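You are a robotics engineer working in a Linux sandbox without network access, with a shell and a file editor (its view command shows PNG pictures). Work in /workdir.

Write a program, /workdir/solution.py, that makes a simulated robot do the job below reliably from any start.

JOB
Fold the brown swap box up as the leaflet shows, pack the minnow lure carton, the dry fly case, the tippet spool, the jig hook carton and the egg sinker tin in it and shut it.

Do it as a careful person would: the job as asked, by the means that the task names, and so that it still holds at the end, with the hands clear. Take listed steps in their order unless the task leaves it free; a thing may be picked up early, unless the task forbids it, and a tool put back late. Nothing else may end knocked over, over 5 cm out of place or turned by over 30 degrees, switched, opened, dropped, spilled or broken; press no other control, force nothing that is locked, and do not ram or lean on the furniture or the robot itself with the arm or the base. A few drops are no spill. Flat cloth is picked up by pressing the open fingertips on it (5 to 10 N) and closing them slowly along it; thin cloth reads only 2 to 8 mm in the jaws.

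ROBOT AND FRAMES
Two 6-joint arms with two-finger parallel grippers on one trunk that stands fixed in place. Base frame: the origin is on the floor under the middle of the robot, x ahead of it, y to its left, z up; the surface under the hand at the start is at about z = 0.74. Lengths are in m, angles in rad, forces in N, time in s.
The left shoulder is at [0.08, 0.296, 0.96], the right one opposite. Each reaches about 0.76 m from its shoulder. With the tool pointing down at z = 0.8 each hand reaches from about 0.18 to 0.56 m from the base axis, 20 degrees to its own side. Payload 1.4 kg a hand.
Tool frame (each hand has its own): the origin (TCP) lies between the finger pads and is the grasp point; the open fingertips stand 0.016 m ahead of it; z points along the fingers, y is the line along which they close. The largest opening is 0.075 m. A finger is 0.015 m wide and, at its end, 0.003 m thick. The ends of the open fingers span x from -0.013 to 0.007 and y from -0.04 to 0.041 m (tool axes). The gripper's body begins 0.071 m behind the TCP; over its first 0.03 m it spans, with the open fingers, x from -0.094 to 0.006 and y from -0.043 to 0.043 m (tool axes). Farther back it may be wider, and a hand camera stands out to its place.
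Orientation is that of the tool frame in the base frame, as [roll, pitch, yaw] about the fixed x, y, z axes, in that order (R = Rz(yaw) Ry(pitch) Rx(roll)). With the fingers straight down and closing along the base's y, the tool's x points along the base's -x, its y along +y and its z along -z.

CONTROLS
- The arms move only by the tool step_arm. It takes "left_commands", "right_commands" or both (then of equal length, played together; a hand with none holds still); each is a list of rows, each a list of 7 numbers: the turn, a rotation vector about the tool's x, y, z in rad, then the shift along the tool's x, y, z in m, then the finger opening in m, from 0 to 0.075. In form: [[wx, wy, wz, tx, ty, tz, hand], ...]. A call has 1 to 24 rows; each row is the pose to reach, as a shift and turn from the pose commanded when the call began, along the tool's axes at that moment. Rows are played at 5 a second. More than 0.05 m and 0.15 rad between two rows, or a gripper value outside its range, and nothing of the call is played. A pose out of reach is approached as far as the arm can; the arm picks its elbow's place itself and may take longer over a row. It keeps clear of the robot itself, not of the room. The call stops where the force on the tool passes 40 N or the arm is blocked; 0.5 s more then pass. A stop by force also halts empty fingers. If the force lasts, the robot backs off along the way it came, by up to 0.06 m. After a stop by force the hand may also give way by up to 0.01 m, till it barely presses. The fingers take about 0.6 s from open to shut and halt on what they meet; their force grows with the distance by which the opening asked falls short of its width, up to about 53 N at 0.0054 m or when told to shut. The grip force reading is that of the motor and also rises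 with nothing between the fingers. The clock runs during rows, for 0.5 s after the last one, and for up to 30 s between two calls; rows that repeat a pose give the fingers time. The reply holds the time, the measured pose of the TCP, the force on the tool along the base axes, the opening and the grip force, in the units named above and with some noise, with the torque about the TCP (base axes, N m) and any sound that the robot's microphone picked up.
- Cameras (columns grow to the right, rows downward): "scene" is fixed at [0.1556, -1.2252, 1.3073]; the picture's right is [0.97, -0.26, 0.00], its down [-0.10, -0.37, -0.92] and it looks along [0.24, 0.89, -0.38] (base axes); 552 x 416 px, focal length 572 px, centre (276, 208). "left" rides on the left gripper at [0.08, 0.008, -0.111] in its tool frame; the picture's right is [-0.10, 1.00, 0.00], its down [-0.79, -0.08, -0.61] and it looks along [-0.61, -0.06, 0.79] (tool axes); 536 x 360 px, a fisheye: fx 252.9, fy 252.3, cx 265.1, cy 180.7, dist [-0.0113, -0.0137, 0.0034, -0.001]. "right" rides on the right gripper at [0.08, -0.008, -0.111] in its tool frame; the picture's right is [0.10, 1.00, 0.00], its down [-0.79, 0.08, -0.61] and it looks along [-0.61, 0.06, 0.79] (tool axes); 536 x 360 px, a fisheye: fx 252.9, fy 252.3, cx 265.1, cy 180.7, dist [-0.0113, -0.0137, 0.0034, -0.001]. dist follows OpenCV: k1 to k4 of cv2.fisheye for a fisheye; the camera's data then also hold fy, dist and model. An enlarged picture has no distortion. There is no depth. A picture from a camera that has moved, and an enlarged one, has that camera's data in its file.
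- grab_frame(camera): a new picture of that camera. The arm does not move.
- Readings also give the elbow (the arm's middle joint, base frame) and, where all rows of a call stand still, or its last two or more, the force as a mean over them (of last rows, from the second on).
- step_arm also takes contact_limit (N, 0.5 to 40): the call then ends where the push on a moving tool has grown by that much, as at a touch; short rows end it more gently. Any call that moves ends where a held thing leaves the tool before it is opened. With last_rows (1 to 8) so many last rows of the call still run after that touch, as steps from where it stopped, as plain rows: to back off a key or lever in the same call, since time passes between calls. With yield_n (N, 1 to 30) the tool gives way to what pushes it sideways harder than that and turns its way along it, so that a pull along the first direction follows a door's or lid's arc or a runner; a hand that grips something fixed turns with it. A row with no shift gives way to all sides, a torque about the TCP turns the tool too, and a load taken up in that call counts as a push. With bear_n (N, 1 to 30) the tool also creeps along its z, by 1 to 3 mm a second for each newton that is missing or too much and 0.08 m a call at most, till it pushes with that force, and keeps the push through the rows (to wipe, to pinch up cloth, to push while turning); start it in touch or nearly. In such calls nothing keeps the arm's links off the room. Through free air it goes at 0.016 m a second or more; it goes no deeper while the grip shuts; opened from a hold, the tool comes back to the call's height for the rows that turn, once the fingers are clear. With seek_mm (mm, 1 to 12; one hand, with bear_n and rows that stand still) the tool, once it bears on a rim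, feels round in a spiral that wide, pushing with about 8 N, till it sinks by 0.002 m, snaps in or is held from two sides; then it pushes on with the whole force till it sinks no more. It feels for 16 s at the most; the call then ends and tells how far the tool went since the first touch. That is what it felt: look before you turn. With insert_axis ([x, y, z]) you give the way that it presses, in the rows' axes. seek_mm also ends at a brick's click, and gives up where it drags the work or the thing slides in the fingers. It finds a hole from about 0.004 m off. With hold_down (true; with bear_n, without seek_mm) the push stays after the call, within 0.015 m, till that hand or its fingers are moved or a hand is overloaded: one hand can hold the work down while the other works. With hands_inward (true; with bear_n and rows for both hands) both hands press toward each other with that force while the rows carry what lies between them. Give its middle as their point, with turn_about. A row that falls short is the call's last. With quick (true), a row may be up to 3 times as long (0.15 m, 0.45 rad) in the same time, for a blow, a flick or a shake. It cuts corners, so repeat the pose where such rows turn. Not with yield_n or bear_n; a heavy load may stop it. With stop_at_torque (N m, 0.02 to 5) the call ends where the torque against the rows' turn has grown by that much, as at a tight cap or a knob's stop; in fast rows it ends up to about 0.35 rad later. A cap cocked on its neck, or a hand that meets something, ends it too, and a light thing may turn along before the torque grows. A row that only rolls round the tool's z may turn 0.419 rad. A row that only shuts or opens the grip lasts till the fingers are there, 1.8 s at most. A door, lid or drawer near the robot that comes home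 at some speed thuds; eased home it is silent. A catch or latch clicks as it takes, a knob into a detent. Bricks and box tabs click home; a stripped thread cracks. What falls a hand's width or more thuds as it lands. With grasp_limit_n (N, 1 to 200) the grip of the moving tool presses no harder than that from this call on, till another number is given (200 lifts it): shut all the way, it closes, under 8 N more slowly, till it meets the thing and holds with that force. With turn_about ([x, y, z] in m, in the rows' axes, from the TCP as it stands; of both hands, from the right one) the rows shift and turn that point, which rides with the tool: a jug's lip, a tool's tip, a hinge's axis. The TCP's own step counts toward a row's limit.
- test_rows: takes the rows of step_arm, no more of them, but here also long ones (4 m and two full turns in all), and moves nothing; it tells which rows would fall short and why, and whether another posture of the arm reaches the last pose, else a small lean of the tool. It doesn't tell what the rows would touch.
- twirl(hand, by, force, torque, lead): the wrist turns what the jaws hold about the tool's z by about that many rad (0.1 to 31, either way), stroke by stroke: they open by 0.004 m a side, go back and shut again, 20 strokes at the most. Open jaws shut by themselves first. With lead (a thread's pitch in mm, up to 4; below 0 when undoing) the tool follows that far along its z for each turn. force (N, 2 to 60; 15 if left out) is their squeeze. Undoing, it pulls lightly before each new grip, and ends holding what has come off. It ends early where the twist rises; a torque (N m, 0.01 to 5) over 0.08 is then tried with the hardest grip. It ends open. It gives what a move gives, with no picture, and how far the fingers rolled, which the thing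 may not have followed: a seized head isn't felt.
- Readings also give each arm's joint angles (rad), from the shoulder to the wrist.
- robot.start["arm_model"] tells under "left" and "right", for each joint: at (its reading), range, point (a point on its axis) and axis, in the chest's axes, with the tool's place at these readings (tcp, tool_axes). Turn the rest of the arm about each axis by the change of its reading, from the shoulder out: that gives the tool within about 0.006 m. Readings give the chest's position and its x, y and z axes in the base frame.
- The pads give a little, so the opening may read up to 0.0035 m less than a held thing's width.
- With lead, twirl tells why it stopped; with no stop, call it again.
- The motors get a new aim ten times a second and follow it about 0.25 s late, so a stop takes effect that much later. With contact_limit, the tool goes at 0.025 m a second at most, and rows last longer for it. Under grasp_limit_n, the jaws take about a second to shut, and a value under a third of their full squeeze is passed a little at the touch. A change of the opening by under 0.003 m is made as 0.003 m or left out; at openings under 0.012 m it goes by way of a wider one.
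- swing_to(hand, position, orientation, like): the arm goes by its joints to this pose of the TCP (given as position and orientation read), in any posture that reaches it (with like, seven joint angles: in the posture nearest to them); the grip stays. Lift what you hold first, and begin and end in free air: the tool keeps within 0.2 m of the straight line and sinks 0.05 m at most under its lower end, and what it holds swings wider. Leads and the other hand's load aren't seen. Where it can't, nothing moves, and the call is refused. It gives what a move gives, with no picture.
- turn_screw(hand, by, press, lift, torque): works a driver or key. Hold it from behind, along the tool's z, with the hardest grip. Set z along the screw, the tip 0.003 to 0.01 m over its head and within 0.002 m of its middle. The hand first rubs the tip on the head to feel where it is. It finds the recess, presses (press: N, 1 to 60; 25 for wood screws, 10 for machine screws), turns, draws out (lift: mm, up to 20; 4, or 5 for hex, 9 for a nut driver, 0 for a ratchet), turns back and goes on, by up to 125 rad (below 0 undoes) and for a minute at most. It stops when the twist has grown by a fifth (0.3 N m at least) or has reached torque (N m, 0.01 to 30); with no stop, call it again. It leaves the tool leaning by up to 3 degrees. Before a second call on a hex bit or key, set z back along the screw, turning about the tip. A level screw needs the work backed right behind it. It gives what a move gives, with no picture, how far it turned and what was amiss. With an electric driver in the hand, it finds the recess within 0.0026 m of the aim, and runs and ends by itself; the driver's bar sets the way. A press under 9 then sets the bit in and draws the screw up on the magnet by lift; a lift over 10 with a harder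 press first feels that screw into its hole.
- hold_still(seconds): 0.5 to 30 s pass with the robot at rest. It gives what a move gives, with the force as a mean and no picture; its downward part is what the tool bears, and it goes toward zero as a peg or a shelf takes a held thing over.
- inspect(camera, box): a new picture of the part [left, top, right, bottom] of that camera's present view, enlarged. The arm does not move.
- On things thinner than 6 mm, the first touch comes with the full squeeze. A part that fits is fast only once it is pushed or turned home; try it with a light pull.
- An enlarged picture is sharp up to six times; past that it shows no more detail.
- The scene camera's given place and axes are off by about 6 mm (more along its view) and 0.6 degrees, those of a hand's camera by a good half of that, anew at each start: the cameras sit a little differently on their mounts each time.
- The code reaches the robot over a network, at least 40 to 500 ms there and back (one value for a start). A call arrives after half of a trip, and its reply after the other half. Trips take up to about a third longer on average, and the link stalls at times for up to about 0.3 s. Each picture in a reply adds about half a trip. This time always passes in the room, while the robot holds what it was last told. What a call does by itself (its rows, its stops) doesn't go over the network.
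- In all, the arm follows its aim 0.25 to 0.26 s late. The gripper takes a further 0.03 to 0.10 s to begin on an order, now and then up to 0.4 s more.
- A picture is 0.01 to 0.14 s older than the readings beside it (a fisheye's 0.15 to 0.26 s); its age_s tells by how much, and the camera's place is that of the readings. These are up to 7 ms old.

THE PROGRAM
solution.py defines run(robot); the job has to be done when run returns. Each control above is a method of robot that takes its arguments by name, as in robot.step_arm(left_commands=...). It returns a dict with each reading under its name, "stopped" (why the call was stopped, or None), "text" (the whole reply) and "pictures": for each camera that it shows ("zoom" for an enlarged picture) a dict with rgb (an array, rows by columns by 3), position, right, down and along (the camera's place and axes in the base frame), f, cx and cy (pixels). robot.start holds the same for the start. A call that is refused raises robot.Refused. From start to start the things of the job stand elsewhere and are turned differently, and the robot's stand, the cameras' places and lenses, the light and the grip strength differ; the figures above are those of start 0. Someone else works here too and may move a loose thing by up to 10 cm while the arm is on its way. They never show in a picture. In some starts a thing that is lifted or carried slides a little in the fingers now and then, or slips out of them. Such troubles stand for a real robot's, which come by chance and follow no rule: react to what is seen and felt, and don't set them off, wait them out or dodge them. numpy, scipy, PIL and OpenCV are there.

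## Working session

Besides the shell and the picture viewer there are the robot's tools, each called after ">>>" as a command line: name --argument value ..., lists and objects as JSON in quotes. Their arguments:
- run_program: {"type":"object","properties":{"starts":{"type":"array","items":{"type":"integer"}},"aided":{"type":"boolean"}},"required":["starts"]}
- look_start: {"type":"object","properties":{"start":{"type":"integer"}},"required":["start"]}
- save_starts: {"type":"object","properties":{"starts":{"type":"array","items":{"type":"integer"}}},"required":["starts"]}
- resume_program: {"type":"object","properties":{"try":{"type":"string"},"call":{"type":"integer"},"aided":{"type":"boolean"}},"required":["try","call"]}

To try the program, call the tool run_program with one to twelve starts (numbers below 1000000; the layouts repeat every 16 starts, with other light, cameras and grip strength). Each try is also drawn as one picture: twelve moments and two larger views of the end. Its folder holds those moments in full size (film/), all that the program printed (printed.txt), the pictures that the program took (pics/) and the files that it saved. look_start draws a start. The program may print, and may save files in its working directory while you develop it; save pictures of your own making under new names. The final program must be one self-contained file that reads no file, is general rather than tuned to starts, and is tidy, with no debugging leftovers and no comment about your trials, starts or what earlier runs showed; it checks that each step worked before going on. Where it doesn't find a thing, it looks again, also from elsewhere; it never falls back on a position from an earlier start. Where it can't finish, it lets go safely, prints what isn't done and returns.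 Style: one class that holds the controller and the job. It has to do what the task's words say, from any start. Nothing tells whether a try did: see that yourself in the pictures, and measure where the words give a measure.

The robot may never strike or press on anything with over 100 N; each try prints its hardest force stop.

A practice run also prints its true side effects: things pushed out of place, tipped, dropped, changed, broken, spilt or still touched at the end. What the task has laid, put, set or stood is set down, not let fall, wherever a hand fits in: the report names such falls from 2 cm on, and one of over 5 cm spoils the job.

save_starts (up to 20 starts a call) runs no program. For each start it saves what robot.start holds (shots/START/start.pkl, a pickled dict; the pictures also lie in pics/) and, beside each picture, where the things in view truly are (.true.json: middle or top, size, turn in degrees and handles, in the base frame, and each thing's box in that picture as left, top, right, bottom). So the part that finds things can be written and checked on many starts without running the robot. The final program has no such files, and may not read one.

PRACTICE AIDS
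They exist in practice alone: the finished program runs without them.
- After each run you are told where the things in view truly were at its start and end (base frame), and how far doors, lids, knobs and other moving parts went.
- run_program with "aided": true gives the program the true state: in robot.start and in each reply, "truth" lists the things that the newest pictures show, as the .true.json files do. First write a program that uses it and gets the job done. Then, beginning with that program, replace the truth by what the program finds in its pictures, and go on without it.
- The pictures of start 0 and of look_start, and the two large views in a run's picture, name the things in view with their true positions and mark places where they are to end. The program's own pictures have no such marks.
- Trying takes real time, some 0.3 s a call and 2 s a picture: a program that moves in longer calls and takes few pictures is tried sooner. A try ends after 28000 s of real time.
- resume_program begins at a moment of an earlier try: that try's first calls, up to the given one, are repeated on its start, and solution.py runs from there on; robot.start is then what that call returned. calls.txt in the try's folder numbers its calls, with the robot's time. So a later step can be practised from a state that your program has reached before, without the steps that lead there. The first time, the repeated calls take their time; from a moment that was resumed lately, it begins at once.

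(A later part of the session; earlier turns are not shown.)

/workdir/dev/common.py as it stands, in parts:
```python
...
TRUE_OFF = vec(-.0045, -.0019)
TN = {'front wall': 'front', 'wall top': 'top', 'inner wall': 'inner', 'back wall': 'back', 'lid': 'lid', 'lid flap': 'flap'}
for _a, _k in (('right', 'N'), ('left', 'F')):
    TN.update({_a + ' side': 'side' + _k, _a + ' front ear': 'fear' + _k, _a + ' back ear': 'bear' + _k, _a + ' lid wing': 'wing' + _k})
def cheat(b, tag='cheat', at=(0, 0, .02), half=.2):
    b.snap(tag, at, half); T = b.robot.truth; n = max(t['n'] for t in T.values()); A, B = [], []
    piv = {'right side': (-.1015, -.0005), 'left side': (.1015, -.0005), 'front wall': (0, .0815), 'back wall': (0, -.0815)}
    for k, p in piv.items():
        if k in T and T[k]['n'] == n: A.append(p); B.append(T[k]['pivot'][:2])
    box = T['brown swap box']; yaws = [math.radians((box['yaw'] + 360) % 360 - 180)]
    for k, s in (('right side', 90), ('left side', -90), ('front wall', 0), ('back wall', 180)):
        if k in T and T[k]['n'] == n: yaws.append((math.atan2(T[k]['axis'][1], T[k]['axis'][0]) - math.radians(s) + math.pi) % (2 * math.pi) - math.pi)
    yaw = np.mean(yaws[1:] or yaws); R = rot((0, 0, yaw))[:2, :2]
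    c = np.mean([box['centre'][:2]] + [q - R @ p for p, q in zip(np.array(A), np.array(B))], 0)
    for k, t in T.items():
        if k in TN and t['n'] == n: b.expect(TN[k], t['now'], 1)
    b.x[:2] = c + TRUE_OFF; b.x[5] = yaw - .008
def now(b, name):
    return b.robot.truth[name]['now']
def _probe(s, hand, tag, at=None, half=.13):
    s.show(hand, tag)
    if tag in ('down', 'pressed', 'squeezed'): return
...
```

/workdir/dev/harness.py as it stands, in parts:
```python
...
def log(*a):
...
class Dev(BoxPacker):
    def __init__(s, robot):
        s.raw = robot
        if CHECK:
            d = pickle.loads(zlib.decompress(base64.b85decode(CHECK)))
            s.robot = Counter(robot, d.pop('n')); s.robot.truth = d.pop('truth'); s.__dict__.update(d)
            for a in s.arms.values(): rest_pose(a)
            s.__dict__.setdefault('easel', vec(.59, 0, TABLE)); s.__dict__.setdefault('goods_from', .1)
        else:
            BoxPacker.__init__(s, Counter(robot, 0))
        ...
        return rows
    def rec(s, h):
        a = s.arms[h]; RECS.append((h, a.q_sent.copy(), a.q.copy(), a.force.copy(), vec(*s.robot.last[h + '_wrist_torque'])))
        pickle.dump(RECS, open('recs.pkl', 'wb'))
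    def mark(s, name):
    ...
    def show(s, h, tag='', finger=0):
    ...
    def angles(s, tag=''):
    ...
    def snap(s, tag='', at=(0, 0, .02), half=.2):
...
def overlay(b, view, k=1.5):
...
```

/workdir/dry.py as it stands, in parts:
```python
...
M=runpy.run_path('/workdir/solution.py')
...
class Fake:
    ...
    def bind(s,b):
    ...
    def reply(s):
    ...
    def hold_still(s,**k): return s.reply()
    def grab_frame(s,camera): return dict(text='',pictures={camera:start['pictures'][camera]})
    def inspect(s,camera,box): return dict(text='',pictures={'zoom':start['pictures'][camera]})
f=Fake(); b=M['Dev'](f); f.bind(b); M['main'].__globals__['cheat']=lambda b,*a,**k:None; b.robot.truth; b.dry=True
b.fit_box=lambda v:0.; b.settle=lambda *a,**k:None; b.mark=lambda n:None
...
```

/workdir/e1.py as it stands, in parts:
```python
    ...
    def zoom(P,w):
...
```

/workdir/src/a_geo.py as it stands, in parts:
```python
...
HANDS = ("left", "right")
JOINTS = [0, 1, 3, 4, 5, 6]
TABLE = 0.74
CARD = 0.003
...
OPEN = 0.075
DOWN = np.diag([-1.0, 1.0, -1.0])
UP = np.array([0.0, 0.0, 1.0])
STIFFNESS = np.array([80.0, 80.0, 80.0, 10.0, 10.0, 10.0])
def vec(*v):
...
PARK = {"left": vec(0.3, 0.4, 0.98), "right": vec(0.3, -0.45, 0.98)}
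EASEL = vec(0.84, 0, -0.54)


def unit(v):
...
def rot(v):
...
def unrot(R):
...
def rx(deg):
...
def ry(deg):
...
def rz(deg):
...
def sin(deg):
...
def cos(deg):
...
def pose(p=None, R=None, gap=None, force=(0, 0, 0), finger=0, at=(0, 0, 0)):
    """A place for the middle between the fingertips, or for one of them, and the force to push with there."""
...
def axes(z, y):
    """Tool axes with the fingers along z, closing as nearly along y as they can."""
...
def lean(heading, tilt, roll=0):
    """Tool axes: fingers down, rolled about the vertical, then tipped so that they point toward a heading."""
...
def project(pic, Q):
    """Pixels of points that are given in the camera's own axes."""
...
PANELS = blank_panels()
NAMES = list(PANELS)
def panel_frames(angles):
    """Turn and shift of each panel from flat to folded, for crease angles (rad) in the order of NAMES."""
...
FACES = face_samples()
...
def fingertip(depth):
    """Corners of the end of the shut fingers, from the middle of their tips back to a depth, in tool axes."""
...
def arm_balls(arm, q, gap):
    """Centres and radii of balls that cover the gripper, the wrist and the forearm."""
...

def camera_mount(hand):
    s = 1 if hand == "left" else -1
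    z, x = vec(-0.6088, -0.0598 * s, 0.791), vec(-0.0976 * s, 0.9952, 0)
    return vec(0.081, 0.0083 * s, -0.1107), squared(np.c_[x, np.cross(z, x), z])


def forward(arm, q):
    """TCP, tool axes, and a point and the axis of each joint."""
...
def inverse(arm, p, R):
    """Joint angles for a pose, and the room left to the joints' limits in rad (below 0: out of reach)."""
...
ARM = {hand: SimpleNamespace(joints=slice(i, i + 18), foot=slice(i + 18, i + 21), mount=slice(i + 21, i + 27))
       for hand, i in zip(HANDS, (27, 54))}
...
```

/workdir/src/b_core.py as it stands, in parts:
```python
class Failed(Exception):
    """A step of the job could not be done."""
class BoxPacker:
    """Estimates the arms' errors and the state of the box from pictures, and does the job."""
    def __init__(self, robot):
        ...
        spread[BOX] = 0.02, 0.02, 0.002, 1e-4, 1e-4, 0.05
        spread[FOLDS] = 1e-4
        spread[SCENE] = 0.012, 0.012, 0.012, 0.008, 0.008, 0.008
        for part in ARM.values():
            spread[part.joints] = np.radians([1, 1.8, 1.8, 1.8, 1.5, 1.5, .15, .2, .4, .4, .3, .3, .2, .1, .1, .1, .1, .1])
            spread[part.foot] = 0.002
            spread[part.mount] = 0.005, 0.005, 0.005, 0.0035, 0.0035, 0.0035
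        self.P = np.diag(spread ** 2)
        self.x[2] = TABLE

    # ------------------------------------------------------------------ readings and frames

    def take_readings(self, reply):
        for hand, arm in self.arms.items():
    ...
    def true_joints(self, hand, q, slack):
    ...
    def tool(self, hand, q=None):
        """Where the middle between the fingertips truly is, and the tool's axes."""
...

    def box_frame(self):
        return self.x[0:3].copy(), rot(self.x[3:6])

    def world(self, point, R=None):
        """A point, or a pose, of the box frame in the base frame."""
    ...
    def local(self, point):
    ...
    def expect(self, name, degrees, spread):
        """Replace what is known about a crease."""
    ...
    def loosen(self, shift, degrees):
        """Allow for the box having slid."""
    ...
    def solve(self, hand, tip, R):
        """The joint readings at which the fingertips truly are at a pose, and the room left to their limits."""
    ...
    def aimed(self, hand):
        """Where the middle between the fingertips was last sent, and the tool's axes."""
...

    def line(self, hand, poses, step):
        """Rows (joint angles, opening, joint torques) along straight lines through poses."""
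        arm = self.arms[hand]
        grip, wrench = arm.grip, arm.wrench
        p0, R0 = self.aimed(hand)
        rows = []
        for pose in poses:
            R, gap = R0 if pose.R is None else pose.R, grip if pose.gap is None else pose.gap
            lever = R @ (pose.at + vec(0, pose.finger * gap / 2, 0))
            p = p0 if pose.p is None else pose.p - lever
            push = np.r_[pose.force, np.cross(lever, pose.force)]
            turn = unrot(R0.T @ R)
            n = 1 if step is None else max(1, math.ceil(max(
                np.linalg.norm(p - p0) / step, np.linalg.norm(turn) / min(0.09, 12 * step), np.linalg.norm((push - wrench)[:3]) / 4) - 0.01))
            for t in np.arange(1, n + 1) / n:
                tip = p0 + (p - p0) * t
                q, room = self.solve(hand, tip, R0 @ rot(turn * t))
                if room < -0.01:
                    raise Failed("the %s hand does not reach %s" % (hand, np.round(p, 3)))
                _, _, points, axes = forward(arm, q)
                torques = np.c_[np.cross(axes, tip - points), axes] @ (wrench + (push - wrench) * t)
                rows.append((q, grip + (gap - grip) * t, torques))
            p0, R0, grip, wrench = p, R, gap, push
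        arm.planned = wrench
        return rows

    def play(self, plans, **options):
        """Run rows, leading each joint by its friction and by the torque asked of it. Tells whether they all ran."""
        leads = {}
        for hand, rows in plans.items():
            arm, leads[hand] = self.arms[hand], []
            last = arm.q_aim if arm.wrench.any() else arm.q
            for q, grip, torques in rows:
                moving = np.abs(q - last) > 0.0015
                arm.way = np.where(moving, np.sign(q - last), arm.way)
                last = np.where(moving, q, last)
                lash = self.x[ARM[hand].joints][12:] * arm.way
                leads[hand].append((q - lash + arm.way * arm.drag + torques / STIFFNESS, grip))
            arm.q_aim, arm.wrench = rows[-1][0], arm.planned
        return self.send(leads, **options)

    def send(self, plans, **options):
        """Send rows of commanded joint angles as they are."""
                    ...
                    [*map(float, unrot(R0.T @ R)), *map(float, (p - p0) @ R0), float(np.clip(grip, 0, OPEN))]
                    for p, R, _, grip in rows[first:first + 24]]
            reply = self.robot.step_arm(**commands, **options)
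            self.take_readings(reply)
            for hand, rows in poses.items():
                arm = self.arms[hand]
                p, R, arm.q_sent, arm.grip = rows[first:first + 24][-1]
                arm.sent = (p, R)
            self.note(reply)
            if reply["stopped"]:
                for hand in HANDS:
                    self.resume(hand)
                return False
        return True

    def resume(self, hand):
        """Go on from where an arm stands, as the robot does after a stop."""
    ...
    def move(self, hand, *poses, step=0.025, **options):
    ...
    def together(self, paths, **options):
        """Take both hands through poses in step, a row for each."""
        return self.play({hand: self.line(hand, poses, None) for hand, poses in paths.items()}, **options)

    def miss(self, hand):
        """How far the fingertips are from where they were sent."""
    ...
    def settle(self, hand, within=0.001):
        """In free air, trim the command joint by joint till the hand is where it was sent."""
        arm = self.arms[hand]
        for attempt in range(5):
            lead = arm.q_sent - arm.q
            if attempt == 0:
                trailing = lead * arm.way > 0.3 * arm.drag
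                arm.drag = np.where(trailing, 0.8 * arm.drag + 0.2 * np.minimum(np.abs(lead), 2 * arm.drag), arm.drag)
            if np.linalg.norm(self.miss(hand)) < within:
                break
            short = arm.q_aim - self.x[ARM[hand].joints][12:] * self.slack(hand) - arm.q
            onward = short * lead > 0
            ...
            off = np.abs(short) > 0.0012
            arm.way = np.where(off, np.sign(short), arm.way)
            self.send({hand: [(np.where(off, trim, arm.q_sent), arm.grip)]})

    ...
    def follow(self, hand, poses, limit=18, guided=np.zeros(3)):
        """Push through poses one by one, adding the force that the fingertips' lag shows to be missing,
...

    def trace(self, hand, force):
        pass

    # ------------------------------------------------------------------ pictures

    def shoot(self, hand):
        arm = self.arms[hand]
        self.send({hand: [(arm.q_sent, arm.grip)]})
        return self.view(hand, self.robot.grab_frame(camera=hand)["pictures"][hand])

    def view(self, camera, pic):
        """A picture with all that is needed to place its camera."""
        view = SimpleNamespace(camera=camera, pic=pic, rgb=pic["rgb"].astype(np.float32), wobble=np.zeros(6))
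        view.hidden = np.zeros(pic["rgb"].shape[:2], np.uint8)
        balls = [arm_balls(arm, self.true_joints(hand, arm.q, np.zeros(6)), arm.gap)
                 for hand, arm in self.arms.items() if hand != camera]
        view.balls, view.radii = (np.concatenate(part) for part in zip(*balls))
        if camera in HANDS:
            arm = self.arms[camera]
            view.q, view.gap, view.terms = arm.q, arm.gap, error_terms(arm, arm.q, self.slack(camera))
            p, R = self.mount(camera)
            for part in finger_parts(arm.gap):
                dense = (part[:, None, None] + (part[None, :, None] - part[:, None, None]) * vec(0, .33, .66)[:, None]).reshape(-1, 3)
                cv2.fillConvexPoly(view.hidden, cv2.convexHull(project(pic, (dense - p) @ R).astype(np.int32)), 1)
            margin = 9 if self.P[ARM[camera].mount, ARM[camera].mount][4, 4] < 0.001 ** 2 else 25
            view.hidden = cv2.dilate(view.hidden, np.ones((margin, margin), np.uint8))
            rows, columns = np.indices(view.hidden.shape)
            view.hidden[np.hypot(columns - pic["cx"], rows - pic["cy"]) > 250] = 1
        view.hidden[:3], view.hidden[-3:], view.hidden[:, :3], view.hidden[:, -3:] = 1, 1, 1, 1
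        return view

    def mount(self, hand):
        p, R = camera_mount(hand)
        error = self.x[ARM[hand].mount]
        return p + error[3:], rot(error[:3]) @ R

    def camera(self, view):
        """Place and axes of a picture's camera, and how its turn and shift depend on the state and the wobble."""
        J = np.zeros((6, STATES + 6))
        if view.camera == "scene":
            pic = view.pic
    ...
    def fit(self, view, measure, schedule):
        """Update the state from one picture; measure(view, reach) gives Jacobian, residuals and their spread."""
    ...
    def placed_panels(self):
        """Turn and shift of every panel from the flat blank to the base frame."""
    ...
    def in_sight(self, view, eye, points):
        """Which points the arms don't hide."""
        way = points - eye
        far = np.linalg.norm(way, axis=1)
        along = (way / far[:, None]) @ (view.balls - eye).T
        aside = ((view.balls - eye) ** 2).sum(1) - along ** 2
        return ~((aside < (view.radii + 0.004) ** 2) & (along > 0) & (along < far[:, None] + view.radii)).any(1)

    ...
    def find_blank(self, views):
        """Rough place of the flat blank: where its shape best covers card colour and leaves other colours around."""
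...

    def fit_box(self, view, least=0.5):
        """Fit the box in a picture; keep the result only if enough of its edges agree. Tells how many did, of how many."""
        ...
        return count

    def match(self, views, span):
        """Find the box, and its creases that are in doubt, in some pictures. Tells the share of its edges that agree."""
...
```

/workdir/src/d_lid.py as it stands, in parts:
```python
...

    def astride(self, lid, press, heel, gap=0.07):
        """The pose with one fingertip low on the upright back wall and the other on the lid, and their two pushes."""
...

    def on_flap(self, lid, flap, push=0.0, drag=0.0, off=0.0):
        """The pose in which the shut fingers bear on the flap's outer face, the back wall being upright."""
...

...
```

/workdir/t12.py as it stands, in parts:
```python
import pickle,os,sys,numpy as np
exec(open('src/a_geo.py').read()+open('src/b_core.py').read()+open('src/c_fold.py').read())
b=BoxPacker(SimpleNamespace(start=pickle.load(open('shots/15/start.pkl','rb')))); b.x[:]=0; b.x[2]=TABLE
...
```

View /workdir/v/a.png

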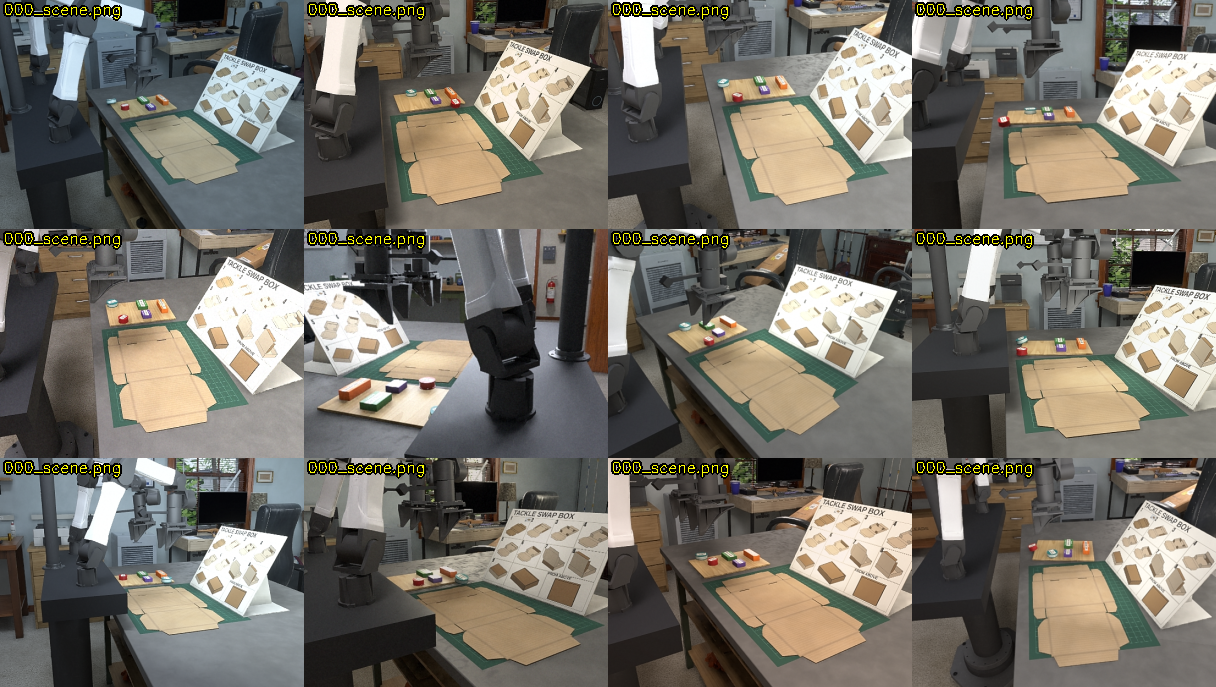

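```bash
cd /workdir && cp -r src src_old1 && python3 - <<'E'
s=open('src/b_core.py').read()
# ---- occluders
s=s.replace('''        balls = [arm_balls(arm, self.true_joints(hand, arm.q, np.zeros(6)), arm.gap)
                 for hand, arm in self.arms.items() if hand != camera]
        view.balls, view.radii = (np.concatenate(part) for part in zip(*balls))
''','''        balls = [self.balls(hand) for hand in HANDS if hand != camera] + [shoulder_balls(arm) for arm in self.arms.values()]
        view.balls, view.radii = (np.concatenate(part) for part in zip(*balls))
''')
s=s.replace('''        """Which points the arms don't hide."""
        way = points - eye
''','''        """Which points the arms and their platform don't hide."""
        way = points - eye
        crossings = (PLATFORM[:, None] - eye) / np.where(way == 0, 1e-9, way)
        enters, leaves = crossings.min(0).max(1), crossings.max(0).min(1)
''')
s=s.replace('''        return ~((aside < (view.radii + 0.004) ** 2) & (along > 0) & (along < far[:, None] + view.radii)).any(1)''',
'''        covered = (aside < (view.radii + 0.004) ** 2) & (along > 0) & (along < far[:, None] + view.radii)
        return ~covered.any(1) & ((enters > leaves) | (leaves < 0) | (enters > 1))''')
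s=s.replace('''    def box_frame(self):''','''    def balls(self, hand):
        arm = self.arms[hand]
        return arm_balls(arm, self.true_joints(hand, arm.q, np.zeros(6)), arm.gap)

    def box_frame(self):''')
s=s.replace('''        self.x[2] = TABLE
''','''        self.x[2] = TABLE
        self.home = None
        self.scene = robot.start["pictures"]["scene"]
        self.clicked = False
''')
# ---- motion
a=s.index('    def line(self'); b=s.index('    def play(self')
s=s[:a]+'''    def line(self, hand, poses, step=None):
        """Rows (joint angles, opening, wrench and its joint torques) along straight lines through poses, or one for each."""
        arm = self.arms[hand]
        grip, wrench = arm.grip, arm.wrench
        p0, R0 = self.aimed(hand)
        rows = []
        for target in poses:
            R, gap = R0 if target.R is None else target.R, grip if target.gap is None else target.gap
            lever = R @ (target.at + vec(0, target.finger * gap / 2, 0))
            p = p0 if target.p is None else target.p - lever
            push = np.r_[target.force, np.cross(lever, target.force)]
            turn = unrot(R0.T @ R)
            n = 1 if step is None else max(1, math.ceil(max(
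                np.linalg.norm(p - p0) / step, np.linalg.norm(turn) / min(0.09, 12 * step),
                np.linalg.norm((push - wrench)[:3]) / 4) - 0.01))
            for t in np.arange(1, n + 1) / n:
                tip, load = p0 + (p - p0) * t, wrench + (push - wrench) * t
                q, reach = self.solve(hand, tip, R0 @ rot(turn * t))
                if reach < -0.02:
                    raise Failed("the %s hand does not reach %s" % (hand, np.round(p, 3)))
                _, _, points, joints = forward(arm, q)
                give = np.c_[np.cross(joints, tip - points), joints] @ load / STIFFNESS
                rows.append(SimpleNamespace(q=q, grip=grip + (gap - grip) * t, wrench=load, give=give,
                                            reach=min(reach, (q + give - arm.low).min(), (arm.high - q - give).min())))
            p0, R0, grip, wrench = p, R, gap, push
        return rows

'''+s[b:]
s=s.replace('''            for q, grip, torques in rows:
                moving = np.abs(q - last) > 0.0015
                arm.way = np.where(moving, np.sign(q - last), arm.way)
                last = np.where(moving, q, last)
                lash = self.x[ARM[hand].joints][12:] * arm.way
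                leads[hand].append((q - lash + arm.way * arm.drag + torques / STIFFNESS, grip))
            arm.q_aim, arm.wrench = rows[-1][0], arm.planned
''','''            for row in rows:
                moving = np.abs(row.q - last) > 0.0015
                arm.way = np.where(moving, np.sign(row.q - last), arm.way)
                last = np.where(moving, row.q, last)
                lead = row.q + arm.way * (arm.drag - self.x[ARM[hand].joints][12:]) + row.give
                leads[hand].append((np.clip(lead, arm.low - 0.015, arm.high + 0.015), row.grip))
            arm.q_aim, arm.wrench = rows[-1].q, rows[-1].wrench
''')
s=s.replace('''            self.note(reply)
            if reply["stopped"]:
                for hand in HANDS:
                    self.resume(hand)
                return False
        return True
''','''            self.clicked |= "heard: click" in reply["text"]
            self.note(reply)
            if reply["stopped"]:
                for hand in HANDS:
                    self.resume(hand)
                return False
            if "out of reach" in reply["text"]:
                self.synchronise(*plans)
                return False
        return True

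    def synchronise(self, *hands):
        """Make the robot's command known again by sending hands to where they are."""
        for hand in hands:
            p, R = self.arms[hand].read
            self.take_readings(self.robot.swing_to(hand=hand, position=p.tolist(), orientation=Rotation.from_matrix(R).as_euler("xyz").tolist()))
            self.resume(hand)
''')
s=s.replace("self.line(hand, poses, None) for","self.line(hand, poses) for")
s=s.replace('''            self.send({hand: [(np.where(off, trim, arm.q_sent), arm.grip)]})''','''            trim = np.clip(trim, arm.q - 0.01 - 2 * arm.drag, arm.q + 0.01 + 2 * arm.drag)
            self.send({hand: [(np.where(off, trim, arm.q_sent), arm.grip)]})''')
a=s.index('    def trace(self')
old=open('src/d_lid.py').read()
s=s[:a]+'''    def trace(self, hand, force):
        pass

    def probe(self, hand, tag):
        pass

    def remark(self, *words):
        pass

    def surroundings(self, hand, working=False):
        """A function that tells the room between an arm at some joint angles and all that it may not touch;
        at work, it may touch the box, and the table with its fingers."""
        arm, (others, sizes) = self.arms[hand], self.balls(OTHER[hand])
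        turns, shifts = self.placed_panels()
        card = cKDTree(np.einsum("nij,nj->ni", turns[FACES.panel], FACES.point) + shifts[FACES.panel])
        error = self.true_joints(hand, arm.q, np.zeros(6)) - arm.q

        def room(q, gap):
            balls, radii = arm_balls(arm, q + error, gap)
            x, y, z = balls.T
            height = z - np.where(y > self.home[1] + 0.19, TABLE + 0.03, TABLE)
            distances = [np.maximum(x - PLATFORM[1, 0], z - PLATFORM[1, 2]), (self.home + (0.19, 0, 0) - balls) @ EASEL,
                         (np.linalg.norm(balls[:, None] - others, axis=2) - sizes).min(1)]
            if working:
                height[:FINGER_BALLS] = np.inf
            else:
                distances.append(card.query(balls)[0] - CARD)
            return (np.min(distances + [height], 0) - radii).min()

        return room

    def first_fit(self, hand, paths):
        """The first of several lists of poses that the hand goes through with reach and room to spare, or the best."""
        room, best = self.surroundings(hand, working=True), (-np.inf, None)
        for number, poses in enumerate(paths):
            try:
                rows = self.line(hand, poses)
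            except Failed:
                continue
            spare = min(min(row.reach / 4 - 0.008, room(row.q, row.grip) - 0.012) for row in rows)
            if spare > best[0]:
                best = spare, poses, number
            if spare > 0:
                break
        if best[0] < -0.012:
            raise Failed("the %s hand has no room to work" % hand)
        self.remark("fit", hand, best[2], round(best[0], 3))
        return best[1]

    def swing(self, hand, target, margin=0.02):
        """Go to a pose through free air, joint by joint, by way of other poses where something is in the way."""
        arm, room, goal = self.arms[hand], self.surroundings(hand), self.line(hand, [target])[0]
        nodes, gap = [arm.q_aim, goal.q], max(goal.grip, arm.grip)
        for q in nodes[:2]:
            p, R = forward(arm, q)[:2]
            for back, rise in ((0.05, 0), (0.12, 0), (0.2, 0), (0, 0.06), (0, 0.15), (0.1, 0.1), (0.12, 0.2), (0.2, 0.12)):
                via, reach = inverse(arm, p - back * R[:, 2] + rise * UP, R)
                if reach > 0 and room(via, gap) > margin:
                    nodes.append(via)
        nodes.append(self.solve(hand, PARK[hand], DOWN)[0])
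        needs = [min(margin, room(q, gap) - 0.003) for q in nodes]
        cost, checked = np.linalg.norm((np.array(nodes)[:, None] - nodes) * (1, 1, 1, 0.5, 0.5, 0.3), axis=2) + 0.05, set()

        def free(i, j):
            span = np.abs(nodes[i] - nodes[j]).max()
            return all(room(nodes[i] + (nodes[j] - nodes[i]) * t, gap) >
                       min(margin, needs[i] + 0.04 * t * span, needs[j] + 0.04 * (1 - t) * span)
                       for t in np.linspace(0, 1, 3 + int(span / 0.04))[1:-1])

        while True:
            lengths, onward = dijkstra(cost, indices=1, return_predecessors=True)
            if np.isinf(lengths[0]):
                raise Failed("the %s hand finds no free way to %s" % (hand, np.round(target.p, 3)))
            legs = [(0, onward[0])]
            while legs[-1][1] != 1:
                legs.append((legs[-1][1], onward[legs[-1][1]]))
            blocked = [leg for leg in legs if leg not in checked and not free(*leg)]
            checked.update(legs)
            for i, j in blocked:
                cost[i, j] = cost[j, i] = np.inf
            if not blocked:
                break
        route = [q for i, j in legs for q in [*np.linspace(nodes[i], nodes[j], 2 + int(np.abs(nodes[i] - nodes[j]).max() / 0.1))[1:], nodes[j]]]
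        if not self.play({hand: [SimpleNamespace(q=q, grip=goal.grip, wrench=np.zeros(6), give=0) for q in route]}):
            raise Failed("the %s hand was stopped on its way" % hand)

    def park(self, hand):
        self.swing(hand, pose(PARK[hand], DOWN, 0))

    def approach(self, hand, paths):
        """Go to the start of the first fitting path and look from there, till the box is where it was thought to be.
        Gives the path as it is then."""
        poses = self.first_fit(hand, paths())
        for _ in range(4):
            self.swing(hand, poses[0])
            self.look(hand)
            before, poses = poses[0], self.first_fit(hand, paths())
            if np.linalg.norm(poses[0].p - before.p) < 0.012 and np.linalg.norm(unrot(poses[0].R.T @ before.R)) < 0.1:
                return poses
        raise Failed("the box does not keep still")

'''+s[s.index('    # ------------------------------------------------------------------ pictures'):]
s=s.replace('''    def view(self, camera, pic):''','''    def zoom(self, point, half):
        """An enlarged scene picture of the room around a point."""
        pic = self.scene
        Q = (point - pic["position"]) @ np.c_[pic["right"], pic["down"], pic["along"]]
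        middle, size = project(pic, Q), vec(1, 0.75) * half * pic["f"] / Q[2]
        box = np.clip([middle - size, middle + size], 0, pic["rgb"].shape[1::-1]).astype(int).ravel().tolist()
        return self.view("scene", self.robot.inspect(camera="scene", box=box)["pictures"]["zoom"])

    def view(self, camera, pic):''')
s+='''
    def look(self, *hands, **creases):
        """Bring the estimate up to date from the scene camera and some hands' cameras; for creases that have
        changed, give the angle expected and its spread. Where that doesn't fit, search wider, then from elsewhere."""
        for name, (angle, spread) in creases.items():
            self.expect(name, angle, spread)
        self.loosen(0.004, 2)
        for attempt in range(3):
            views = [self.zoom(self.world((0, -0.05, 0.04)), 0.26 + 0.1 * bool(attempt))] + [self.shoot(hand) for hand in hands]
            if self.match(views, 0.016) > 0.6:
                return
            self.loosen(0.02, 8)
            if self.match(views, 0.11) > 0.6:
                return
            for name in NAMES[1:]:
                if abs(self.angle(name)) > 1:
                    self.expect(name, self.angle(name), 20)
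            if self.match(views, 0.11) > 0.6:
                return
            for hand in hands:
                self.swing(hand, self.vantage(hand, self.world((0, 0.06 * attempt - 0.03, 0)), 0.2))
        raise Failed("the box is not to be made out")

    def vantage(self, hand, point, height, turn=0, tilt=0, sway=0):
        """A pose from which a hand's camera sees a point between the open fingers."""
        x, y, _ = point - self.arms[hand].points[0]
        tilt += np.clip((math.hypot(x, y) + 0.5 * height - 0.48) / 0.0045, 0, 50)
        R = rz(math.degrees(math.atan2(y, x))) @ ry(-tilt) @ rx(sway) @ rz(turn) @ DOWN
        return pose(point - height * R[:, 2], R, OPEN)

    def calibrate(self, hand):
        """Learn an arm's errors from pictures of the flat blank in several postures."""
        mount, agreed = ARM[hand].mount, 0
        for x, y, height, turn, tilt, sway in ((-.04, -.02, .13, 0, 0, 0), (-.02, -.05, .06, 60, 20, 25), (0, 0, .08, 95, 10, -25),
                                               (.06, 0, .13, 0, 35, 0), (0, -.02, .06, -50, 20, -30), (-.03, .02, .1, -90, 0, 20),
                                               (-.03, 0, .04, 0, 10, 0)):
            try:
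                self.swing(hand, self.vantage(hand, self.world((x, y + 0.03 * np.sign(PARK[hand][1]), 0)), height, turn, tilt, sway))
            except Failed:
                continue
            view = self.shoot(hand)
            self.fit(view, self.finger_edges, [14, 8, 4, 2, 2] if self.P[mount, mount][4, 4] > 0.001 ** 2 else [2, 2])
            agree, count = self.fit_box(view, 0.7)
            if agree < 0.7 * count:
                self.look()
                agree, count = self.fit_box(view, 0.7)
            agreed += agree > max(60, 0.7 * count)
        if agreed < 3:
            raise Failed("the %s hand's camera does not make out the blank" % hand)

    def find(self):
        """Find the flat blank, first in the pictures at hand, then from above."""
        views = [self.view(camera, self.robot.start["pictures"][camera]) for camera in ("scene", "right")]
        x, P = self.x.copy(), self.P.copy()
        for spot in ((0.42, -0.2), (0.42, -0.35), (0.42, -0.05)):
            for rough in (views, views[:1], views[1:]):
                self.x, self.P = x.copy(), P.copy()
                self.find_blank(rough)
                self.home = self.x[:3].copy()
                counts = sum(self.fit_box(view, 0.7) for view in views[::-1])
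                if counts[0] > 0.8 * max(counts[1], 150):
                    self.home = self.x[:3].copy()
                    return
            self.move("right", pose(vec(*spot, 0.95), lean(0, 20), OPEN))
            views = [self.view("scene", self.robot.grab_frame(camera="scene")["pictures"]["scene"]), self.shoot("right")]
        raise Failed("the blank is not in sight")
'''
open('src/b_core.py','w').write(s)

s=open('src/a_geo.py').read()
s=s.replace('''JOINTS =''','''OTHER = {"left": "right", "right": "left"}
JOINTS =''',1)
s=s.replace('''EASEL = vec(0.84, 0, -0.54)
''','''PLATFORM = np.array([[-0.3, -0.43, 0.79], [0.165, 0.43, 0.862]])
EASEL = vec(0.84, 0, -0.54)
FINGER_BALLS = 14
''')
s=s.replace('''def camera_mount(hand):''','''def shoulder_balls(arm):
    """Centres and radii of balls that cover an arm's foot and upper arm."""
    points = forward(arm, arm.q)[2]
    return np.r_[np.linspace(points[0] * (1, 1, 0) + PLATFORM[1, 2] * UP, points[1], 3), np.linspace(*points[1:3], 6)], np.full(9, 0.058)


def camera_mount(hand):''')
open('src/a_geo.py','w').write(s)
E
cat > src/c_fold.py <<'E'

    # ------------------------------------------------------------------ holding and shifting

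    def crease(self, name, along=0.0, **angles):
        """A point on a crease, its axis, and where its panel points when flat and when folded square;
        the other creases stand as they are, or at the angles given."""
        panel = PANELS[name]
        R, t = panel_frames([math.radians(angles.get(key, self.angle(key))) for key in NAMES])[panel.parent]
        point, R = self.world(R @ (panel.pivot + along * np.abs(panel.axis)) + t, R)
        axis, up = R @ panel.axis, R[:, 2]
        crease = SimpleNamespace(point=point, axis=axis, out=np.cross(up, axis), up=up)
        crease.radial = lambda angle: cos(angle) * crease.out + sin(angle) * up
        crease.onward = lambda angle: cos(angle) * up - sin(angle) * crease.out
        return crease

    def facing(self, R):
        """Tool axes of the box frame in the base frame."""
        return self.box_frame()[1] @ R

    def press(self, hand, spot, turns, force, gap=0.0):
        """Come down on a spot of the box and bear on it."""
        def paths():
            for R in turns:
                yield [pose(self.world(spot) + rise * UP, self.facing(R), gap, -push * UP)
                       for rise, push in ((0.075, 0), (0.012, 0), (0, 1), (0, 1), (0, force))]

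        poses = self.approach(hand, paths)
        self.move(hand, *poses[:2])
        self.move(hand, *poses[2:4], step=0.004)
        self.move(hand, poses[4])

    def hold(self, hand):
        """Pin the base to the table with the shut fingertips, from the hand's own side."""
        way, y, force = (-1, 0.05, 28) if hand == "left" else (1, -0.045, 20)
        self.press(hand, (0, y, 0.001), [lean(way * heading, tilt, way * heading) for heading, tilt in (
            (80, 35), (70, 40), (60, 45))], force)

    def lift_off(self, hand, gap=None):
        """Stop pushing, open the fingers if asked to, and rise."""
        self.move(hand, pose())
        if gap:
            self.move(hand, pose(gap=gap), pose())
        self.move(hand, pose(self.tool(hand)[0] + 0.06 * UP))

    def carried(self, hand, origin, turn, force=(0, 0, 0)):
        """The pose of a hand that the box follows, for the box to stand at another place."""
        (p, R), (here, facing) = self.aimed(hand), self.box_frame()
        return pose(origin + turn @ facing.T @ (p - here), turn @ facing.T @ R, force=force)

    def placed(self, x, y, yaw):
        self.x[[0, 1, 5]] = x, y, math.radians(yaw)
        self.loosen(0.006, 2)

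    def drag(self, x, y):
        """Slide the box to a place with two fingertips on its base, unless it is there."""
        for _ in range(3):
            way = vec(x, y, self.x[2]) - self.x[:3]
            if np.linalg.norm(way) < 0.016 and abs(self.x[5]) < 0.09:
                return
            self.press("right", (0, -0.02, 0.002), [lean(0, tilt) for tilt in (5, 20, 35)], 8, 0.07)
            push = 2.5 * unit(vec(x, y, self.x[2]) - self.x[:3]) - 8 * UP
            self.move("right", pose(force=push), self.carried("right", vec(x, y, self.x[2]), rz(0), push), step=0.008)
            self.lift_off("right")
            self.placed(x, y, 0)
            self.look("right")
        raise Failed("the box does not slide")

    def grip(self, hand, spot, turns, least):
        """Take an upright wall between the fingers and pin the box down with it."""
        def paths():
            for R in turns:
                yield [pose(self.world(spot) + rise * UP, self.facing(R), 0.034, -push * UP)
                       for rise, push in ((0.075, 0), (0.035, 0), (0, 0), (0, 18))]

        for _ in range(3):
            poses = self.approach(hand, paths)
            self.move(hand, *poses[:2])
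            self.reach(hand, poses[2], step=0.01, within=0.002)
            self.move(hand, pose(gap=0), pose(), pose())
            if self.arms[hand].gap > least:
                self.move(hand, pose(force=-18 * UP))
                return
            self.lift_off(hand, 0.034)
        raise Failed("the %s hand gets no hold on the box" % hand)

    def shift(self, hand, x, y, yaw):
        """Slide the box by the wall that a hand grips, and pin it down again."""
        goal = vec(x, y, self.x[2])
        if np.linalg.norm(goal - self.x[:3]) > 0.01 or abs(yaw - math.degrees(self.x[5])) > 4:
            self.move(hand, pose(), self.carried(hand, goal, rz(yaw)), pose(force=-18 * UP), step=0.008)
            self.placed(x, y, yaw)

    # ------------------------------------------------------------------ sides and ears

    def pinch(self, name, end):
        """Raise a side that lies on the table: one finger stands on the base, the other grips the side's edge
        against it, and the hand rolls about the first."""
        inset, length, weight = 0.026, 0.043, 26

        def path(outer, along):
            crease, start = self.crease(name, along), max(0.0, self.angle(name))

            def straddle(span, roll, force, gap=None, rise=0.0):
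                R = axes(-crease.onward(roll), outer * crease.radial(roll))
                return pose(crease.point - inset * crease.out + rise * UP, R, gap or span, -force * UP, at=(0, -outer * span / 2, 0))

            span, bite = inset + length * cos(start), length * sin(start)
            wide = min(OPEN, span + 0.006)
            poses = [straddle(wide, 0, 0, rise=0.045), straddle(wide, 0, 0, rise=0.012 + bite), straddle(wide, -3, 0, rise=0.008),
                     straddle(wide, -3, 1), straddle(wide, -3, weight), straddle(span, -3, weight, span - 0.025)]
            for angle in np.linspace(start, end, 9)[1:]:
                x, z = inset + length * cos(angle), length * sin(angle) - CARD
                span = math.sqrt(x * x + z * z - bite * bite)
                roll = math.degrees(math.atan2(z, x) - math.atan2(bite, span))
                poses.append(straddle(span, roll, weight, span - 0.025))
            return poses + [straddle(wide, 0.3 * roll, weight / 2), straddle(wide, 0, 0, rise=0.002), poses[0]]

        first = 1 if name == "sideF" else -1
        poses = self.approach("right", lambda: (path(outer, along) for along in (-0.055, -0.03) for outer in (first, -first)))
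        self.reach("right", *poses[1:3], step=0.01)
        self.move("right", poses[3], poses[3], step=0.003)
        self.move("right", poses[4], step=0.003)
        if self.move("right", *[poses[5]] * 6, step=0.003, grasp_limit_n=14):
            self.move("right", *poses[6:-3], step=0.003)
            self.probe("right", "pinch")
            self.move("right", *poses[-3:-1], step=0.004)
        self.move("right", poses[-1], grasp_limit_n=200)

    def lift_side(self, name):
        """Pinch a side up till a finger gets under it."""
        for _ in range(7):
            start = self.angle(name)
            if start > 13:
                return
            self.pinch(name, 26 if start < 4 else 42)
            self.look("right", **{name: (start + 7, 7)})
        raise Failed("a side does not come off the table")

    def touch(self, crease, R, angle, force=0.0, bite=0.011):
        """The pose in which the shut fingers bear on a side's outer face at an angle, pushing it on."""
        radial, onward = crease.radial(angle), crease.onward(angle)
        finger = R[:, 2] - crease.axis * (R[:, 2] @ crease.axis)
        share, finger = np.linalg.norm(finger), unit(finger)
        face, shape = np.cross(crease.axis, -finger), fingertip(bite) @ R.T
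        if finger @ onward > 0:
            tip = crease.point + (0.043 - bite) * radial - (CARD / 2 + (shape[:4] @ onward).max()) * onward
            return pose(tip, R, 0, force * onward)
        tip = crease.point + 0.043 * radial - CARD / 2 * onward + bite * share * finger - (shape[4:] @ face).max() * face
        tip[2] = max(tip[2], self.x[2] + 0.004)
        push = unit(onward + 2 * face)
        return pose(tip, R, 0, force * push / max(0.45, push @ onward))

    def side_turns(self, hand, crease):
        """Tool axes that lay the back of a finger against a side, leaning away from the other hand, best first."""
        way = -1 if hand == "left" else 1
        for swing, sway, tilt in ((0, 15, 30), (0, 5, 30), (15, 5, 30), (15, -5, 30), (15, 0, 42), (30, -5, 30), (30, -15, 40)):
            yield rot(crease.axis * -math.radians(sway)) @ self.facing(lean(way * (90 - swing), tilt, way * (90 - swing)))

    def overfold(self, name):
        """Push a side that stands off the table far past square, and keep it there till the crease has set."""
        def paths():
            crease, start = self.crease(name, -0.055), self.angle(name)
            for R in self.side_turns("right", crease):
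                outside, done = self.touch(crease, R, start).p + 0.008 * crease.out, self.touch(crease, R, 70)
                yield [*[pose(outside + rise * UP, R, 0) for rise in (0.05, 0.01, 0)],
                       *[self.touch(crease, R, angle, 1.5 + angle / 50, np.interp(angle, (90, 130), (0.011, 0.008)))
                         for angle in np.linspace(start, 135, 16)], self.touch(crease, R, 146, 14, 0.008),
                       self.touch(crease, R, 130, 2, 0.008), self.touch(crease, R, 100), done, pose(done.p + 0.05 * UP)]

        poses = self.approach("right", paths)
        self.move("right", *poses[:2])
        self.move("right", *poses[2:-4], step=0.003)
        self.robot.hold_still(seconds=20)
        self.probe("right", "overfold")
        self.move("right", *poses[-4:], step=0.008)

    def square_side(self, hand, name, along):
        """Nudge a side that has sagged outward upright again."""
        def paths():
            crease, start = self.crease(name, along), min(self.angle(name), 85) - 15
            for R in self.side_turns(hand, crease):
                poses = [self.touch(crease, R, angle, force) for angle, force in ((start, 0), (85, 1), (96, 2), (start, 0))]
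                above = pose(poses[0].p + 0.05 * UP, R, 0)
                yield [above, *poses, above]

        self.move(hand, *self.approach(hand, paths), step=0.007)
        self.look(hand, **{name: (88, 3)})

    def fold_sides(self):
        x = self.home[0] + np.clip(0.4 - self.home[0], -0.09, 0.03)
        self.park("left")
        self.calibrate("right")
        if x < self.home[0] - 0.03:
            self.drag(*self.home[:2])
            self.lift_side("sideN")
        self.drag(x, self.home[1])
        self.park("right")
        self.calibrate("left")
        self.park("left")
        self.lift_side("sideN")
        self.lift_side("sideF")
        self.park("right")
        self.hold("left")
        for k in "FN":
            for _ in range(4):
                self.overfold("side" + k)
                self.look("right", **{"side" + k: (75, 25), "fear" + k: (-15, 8), "bear" + k: (-15, 8)})
                if self.angle("side" + k) > 80:
                    break
            else:
                raise Failed("a side does not stay up")

    def fold_ear(self, hand, name):
        """Swing an ear in with the shut fingers, and past square so that it stays."""
        def path(heading, tilt, sway):
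            crease = self.crease(name, -0.005 * np.sign(PANELS[name].pivot[0]))
            inward, start = unit(crease.up * (1, 1, 0)), min(self.angle(name), 60) - 18

            def against(angle, force=0.0, off=0.0, rise=0.0):
                radial, onward = crease.radial(angle), crease.onward(angle)
                R = rot(np.cross(inward, UP) * math.radians(sway) * cos(angle)) @ self.facing(lean(heading, tilt, heading))
                shape = fingertip(0.023 / -R[2, 2]) @ R.T
                weights = np.exp((shape @ onward - (shape @ onward).max()) / 0.003)
                radius = np.interp(angle, (50, 115), (0.044, 0.031)) - weights @ shape @ radial / weights.sum()
                tip = crease.point + radius * radial + rise * UP - (CARD / 2 + off + (shape @ onward).max()) * onward
                return pose(tip, R, 0, force * onward)

            return [*[against(start, 0, 0.008, rise) for rise in (0.06, 0.02, 0)],
                    *[against(angle, 1.2) for angle in np.linspace(start, 142, 12)],
                    *[against(angle) for angle in (118, 94, 70)], against(70, rise=0.07)]

        way, side = -1 if hand == "left" else 1, "side" + name[-1]
        for _ in range(4):
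            poses = self.approach(hand, lambda: (path(way * heading, tilt, sway) for heading, tilt, sway in (
                (85, 30, 12), (80, 30, 6), (75, 35, 0), (65, 35, 0), (60, 40, 0), (50, 42, 0), (55, 48, 0))))
            self.move(hand, *poses[:2])
            self.move(hand, *poses[2:-4], step=0.006)
            self.robot.hold_still(seconds=15)
            self.probe(hand, "ear")
            self.move(hand, *poses[-4:], step=0.01)
            self.look(hand, **{name: (70, 38), side: (self.angle(side) - 3, 3)})
            if self.angle(name) > 77:
                return
        raise Failed("an ear does not stay in")

    def fold_ears(self):
        self.fold_ear("right", "bearN")
        self.fold_ear("right", "bearF")
        self.park("right")
        self.lift_off("left")
        self.park("left")
        self.hold("right")
        self.fold_ear("left", "fearF")
        self.square_side("left", "sideF", 0.05)
        self.fold_ear("left", "fearN")
        self.park("left")
        self.lift_off("right")

    # ------------------------------------------------------------------ the front wall

    def on_panel(self, name, point, **angles):
        """Where a point of the flat blank comes to lie, and its panel's normal, if some creases had other angles."""
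        R, t = panel_frames([math.radians(angles.get(key, self.angle(key))) for key in NAMES])[name]
        point, R = self.world(R @ point + t, R)
        return point, R[:, 2]

    def grip_side(self):
        self.grip("right", (-0.1015, -0.025, 0.0135), [lean(90, tilt, 90) for tilt in (30, 20, 10, 40)], 0.001)
        self.expect("sideN", 90, 1)

    def under_front(self, R, angle, radius, force=0.0, ahead=0.0):
        """The pose in which the shut fingers lift the front wall from outside."""
        crease = self.crease("front")
        tip = crease.point + radius * crease.radial(angle) - 0.002 * crease.onward(angle) + ahead * crease.out
        return pose(tip, R, 0, force * crease.onward(angle))

    def raise_front(self):
        """Lift the blank by its near side, get a finger under the front wall and raise it."""
        def paths():
            for pitch in (0, 10, 20, 30):
                R = self.facing(rx(-40) @ ry(-pitch) @ DOWN)
                yield [self.under_front(R, 38, 0.155), self.under_front(R, 19, 0.124), self.under_front(R, 18, 0.07),
                       *[self.under_front(R, angle, np.interp(angle, (18, 60), (0.075, 0.05)), 0.5 + angle / 40) for angle in range(25, 96, 10)],
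                       self.under_front(R, 60, 0.06), self.under_front(R, 60, 0.07, ahead=0.05)]

        poses = self.approach("left", paths)
        spot, R = self.aimed("right")
        self.move("left", *poses[:2])
        self.move("right", pose(), pose(spot + 0.04 * UP, rot(self.crease("front").axis * 0.12) @ R), step=0.01)
        self.move("left", poses[2], step=0.01)
        self.probe("left", "under")
        self.move("right", pose(spot, R), pose(force=-20 * UP), step=0.008)
        self.move("left", *poses[3:-2], step=0.005)
        self.probe("left", "upright")
        self.move("left", *poses[-2:], step=0.012)
        self.look("left", front=(42, 17), top=(3, 3), inner=(2, 3))

    def roll_front(self):
        """Stand the front wall up and turn its upper part over the ears, between the fingers."""
        def over(bend, pitch):
            top = np.interp(bend, (0, 20, 105, 150, 180), (0, 10, 95, 97, 80))
            tip, normal = self.on_panel("inner", vec(0, np.interp(bend, (50, 100), (0.157, 0.16)), 0), front=90, top=top, inner=bend - top)
            tilt, ahead = np.interp(bend, (0, 70, 90, 130, 170), (40, 35, 28, 18, 0)), self.box_frame()[1][:, 1]
            gap = np.interp(bend, (15, 60), (0, 1)) * (np.interp(bend, (60, 80), (0.094, 0.083)) - self.local(tip)[1]) / cos(tilt)
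            force = np.interp(bend, (0, 30), (2, 6)) * normal if bend < 65 else \
                -np.interp(bend, (100, 120, 150), (6, 7, 3)) * UP - np.interp(bend, (60, 80, 120, 150), (0, 4, 4, 1)) * ahead
            return pose(tip, self.facing(rx(-tilt) @ ry(-pitch) @ DOWN), gap, force, finger=-1)

        def paths():
            start = min(self.angle("front"), 80)
            for pitch in (0, 10, 20, 30):
                R = self.facing(rx(-40) @ ry(-pitch) @ DOWN)
                yield [self.under_front(R, start, 0.075, ahead=0.045),
                       *[self.under_front(R, angle, radius, force) for angle, radius, force in (
                           (start, 0.06, 0), (start / 2 + 45, 0.052, 1.5), (95, 0.05, 2.9), (86, 0.05, 0.5), (86, 0.074, 0.5))],
                       *[over(bend, pitch) for bend in range(0, 181, 10)]]

        poses = self.approach("left", paths)
        self.move("left", *poses[:6], step=0.006)
        self.follow("left", poses[6:13])
        self.follow("left", poses[13:20], limit=14, guided=self.box_frame()[1][:, 1])
        for target in poses[20:]:
            self.move("left", target, step=0.005)
            self.trace("left", target.force)
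        return poses[-1].R

    def lock_front(self, R):
        """Squeeze the two walls together and work the inner one down till its tabs click."""
        across = self.box_frame()[1][:, 0]
        for tilt in (0, 5, 8, 5, 10, 5):
            spot = self.world((0, 0.078, 0.01))
            self.move("left", pose(spot, rot(across * math.radians(tilt)) @ R, 0), *[pose(force=-8 * UP)] * 5)
            self.probe("left", "squeeze")
            self.move("left", pose(R=R), pose(spot, gap=0.02), pose())
            if self.clicked:
                break
        self.lift_off("left", 0.03)

    def fold_front(self):
        self.clicked = False
        for _ in range(4):
            if self.arms["right"].gap < 0.001 or not self.arms["right"].wrench.any():
                self.lift_off("right", 0.034)
                self.grip_side()
            if self.angle("front") < 30:
                self.raise_front()
                continue
            self.park("left")
            self.shift("right", self.x[0], min(self.home[1] + 0.09, -0.1), 0)
            self.lock_front(self.roll_front())
            if self.clicked:
                break
            self.look("left", front=(65, 12), top=(55, 20), inner=(55, 25))
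        else:
            raise Failed("the front wall does not lock")
        for name, angle in dict(front=90, top=81, inner=98, fearF=90, fearN=90, sideF=89.5, sideN=89.5).items():
            self.expect(name, angle, 0.5)
        self.press("left", (0, 0.078, 0.045), [lean(-45, tilt, -80) for tilt in (10, 25, 40)], 22)
        self.lift_off("left")
        self.lift_off("right", 0.034)
E
python3 - <<'E'
old=open('/workdir/src/d_lid.py').read()
new='''
    # ------------------------------------------------------------------ back wall, wings and flap

    def grip_front(self):
        """Have the left hand hold the tray by its double front wall, unless it does."""
        arm = self.arms["left"]
        if arm.grip > 0 or arm.gap < 0.005 or np.linalg.norm(self.local(self.tool("left")[0]) - (0, 0.078, 0.016)) > 0.025:
            if arm.grip == 0 and self.tool("left")[0][2] < TABLE + 0.07:
                self.lift_off("left", 0.034)
            self.grip("left", (0, 0.078, 0.016), [lean(0, tilt) for tilt in (15, 25, 35, 42)], 0.005)

    def turn_tray(self, yaw):
        self.park("right")
        self.grip_front()
        self.shift("left", np.clip(0.41, self.home[0] - 0.09, self.home[0] + 0.04), min(self.home[1] + 0.05, -0.1), yaw)

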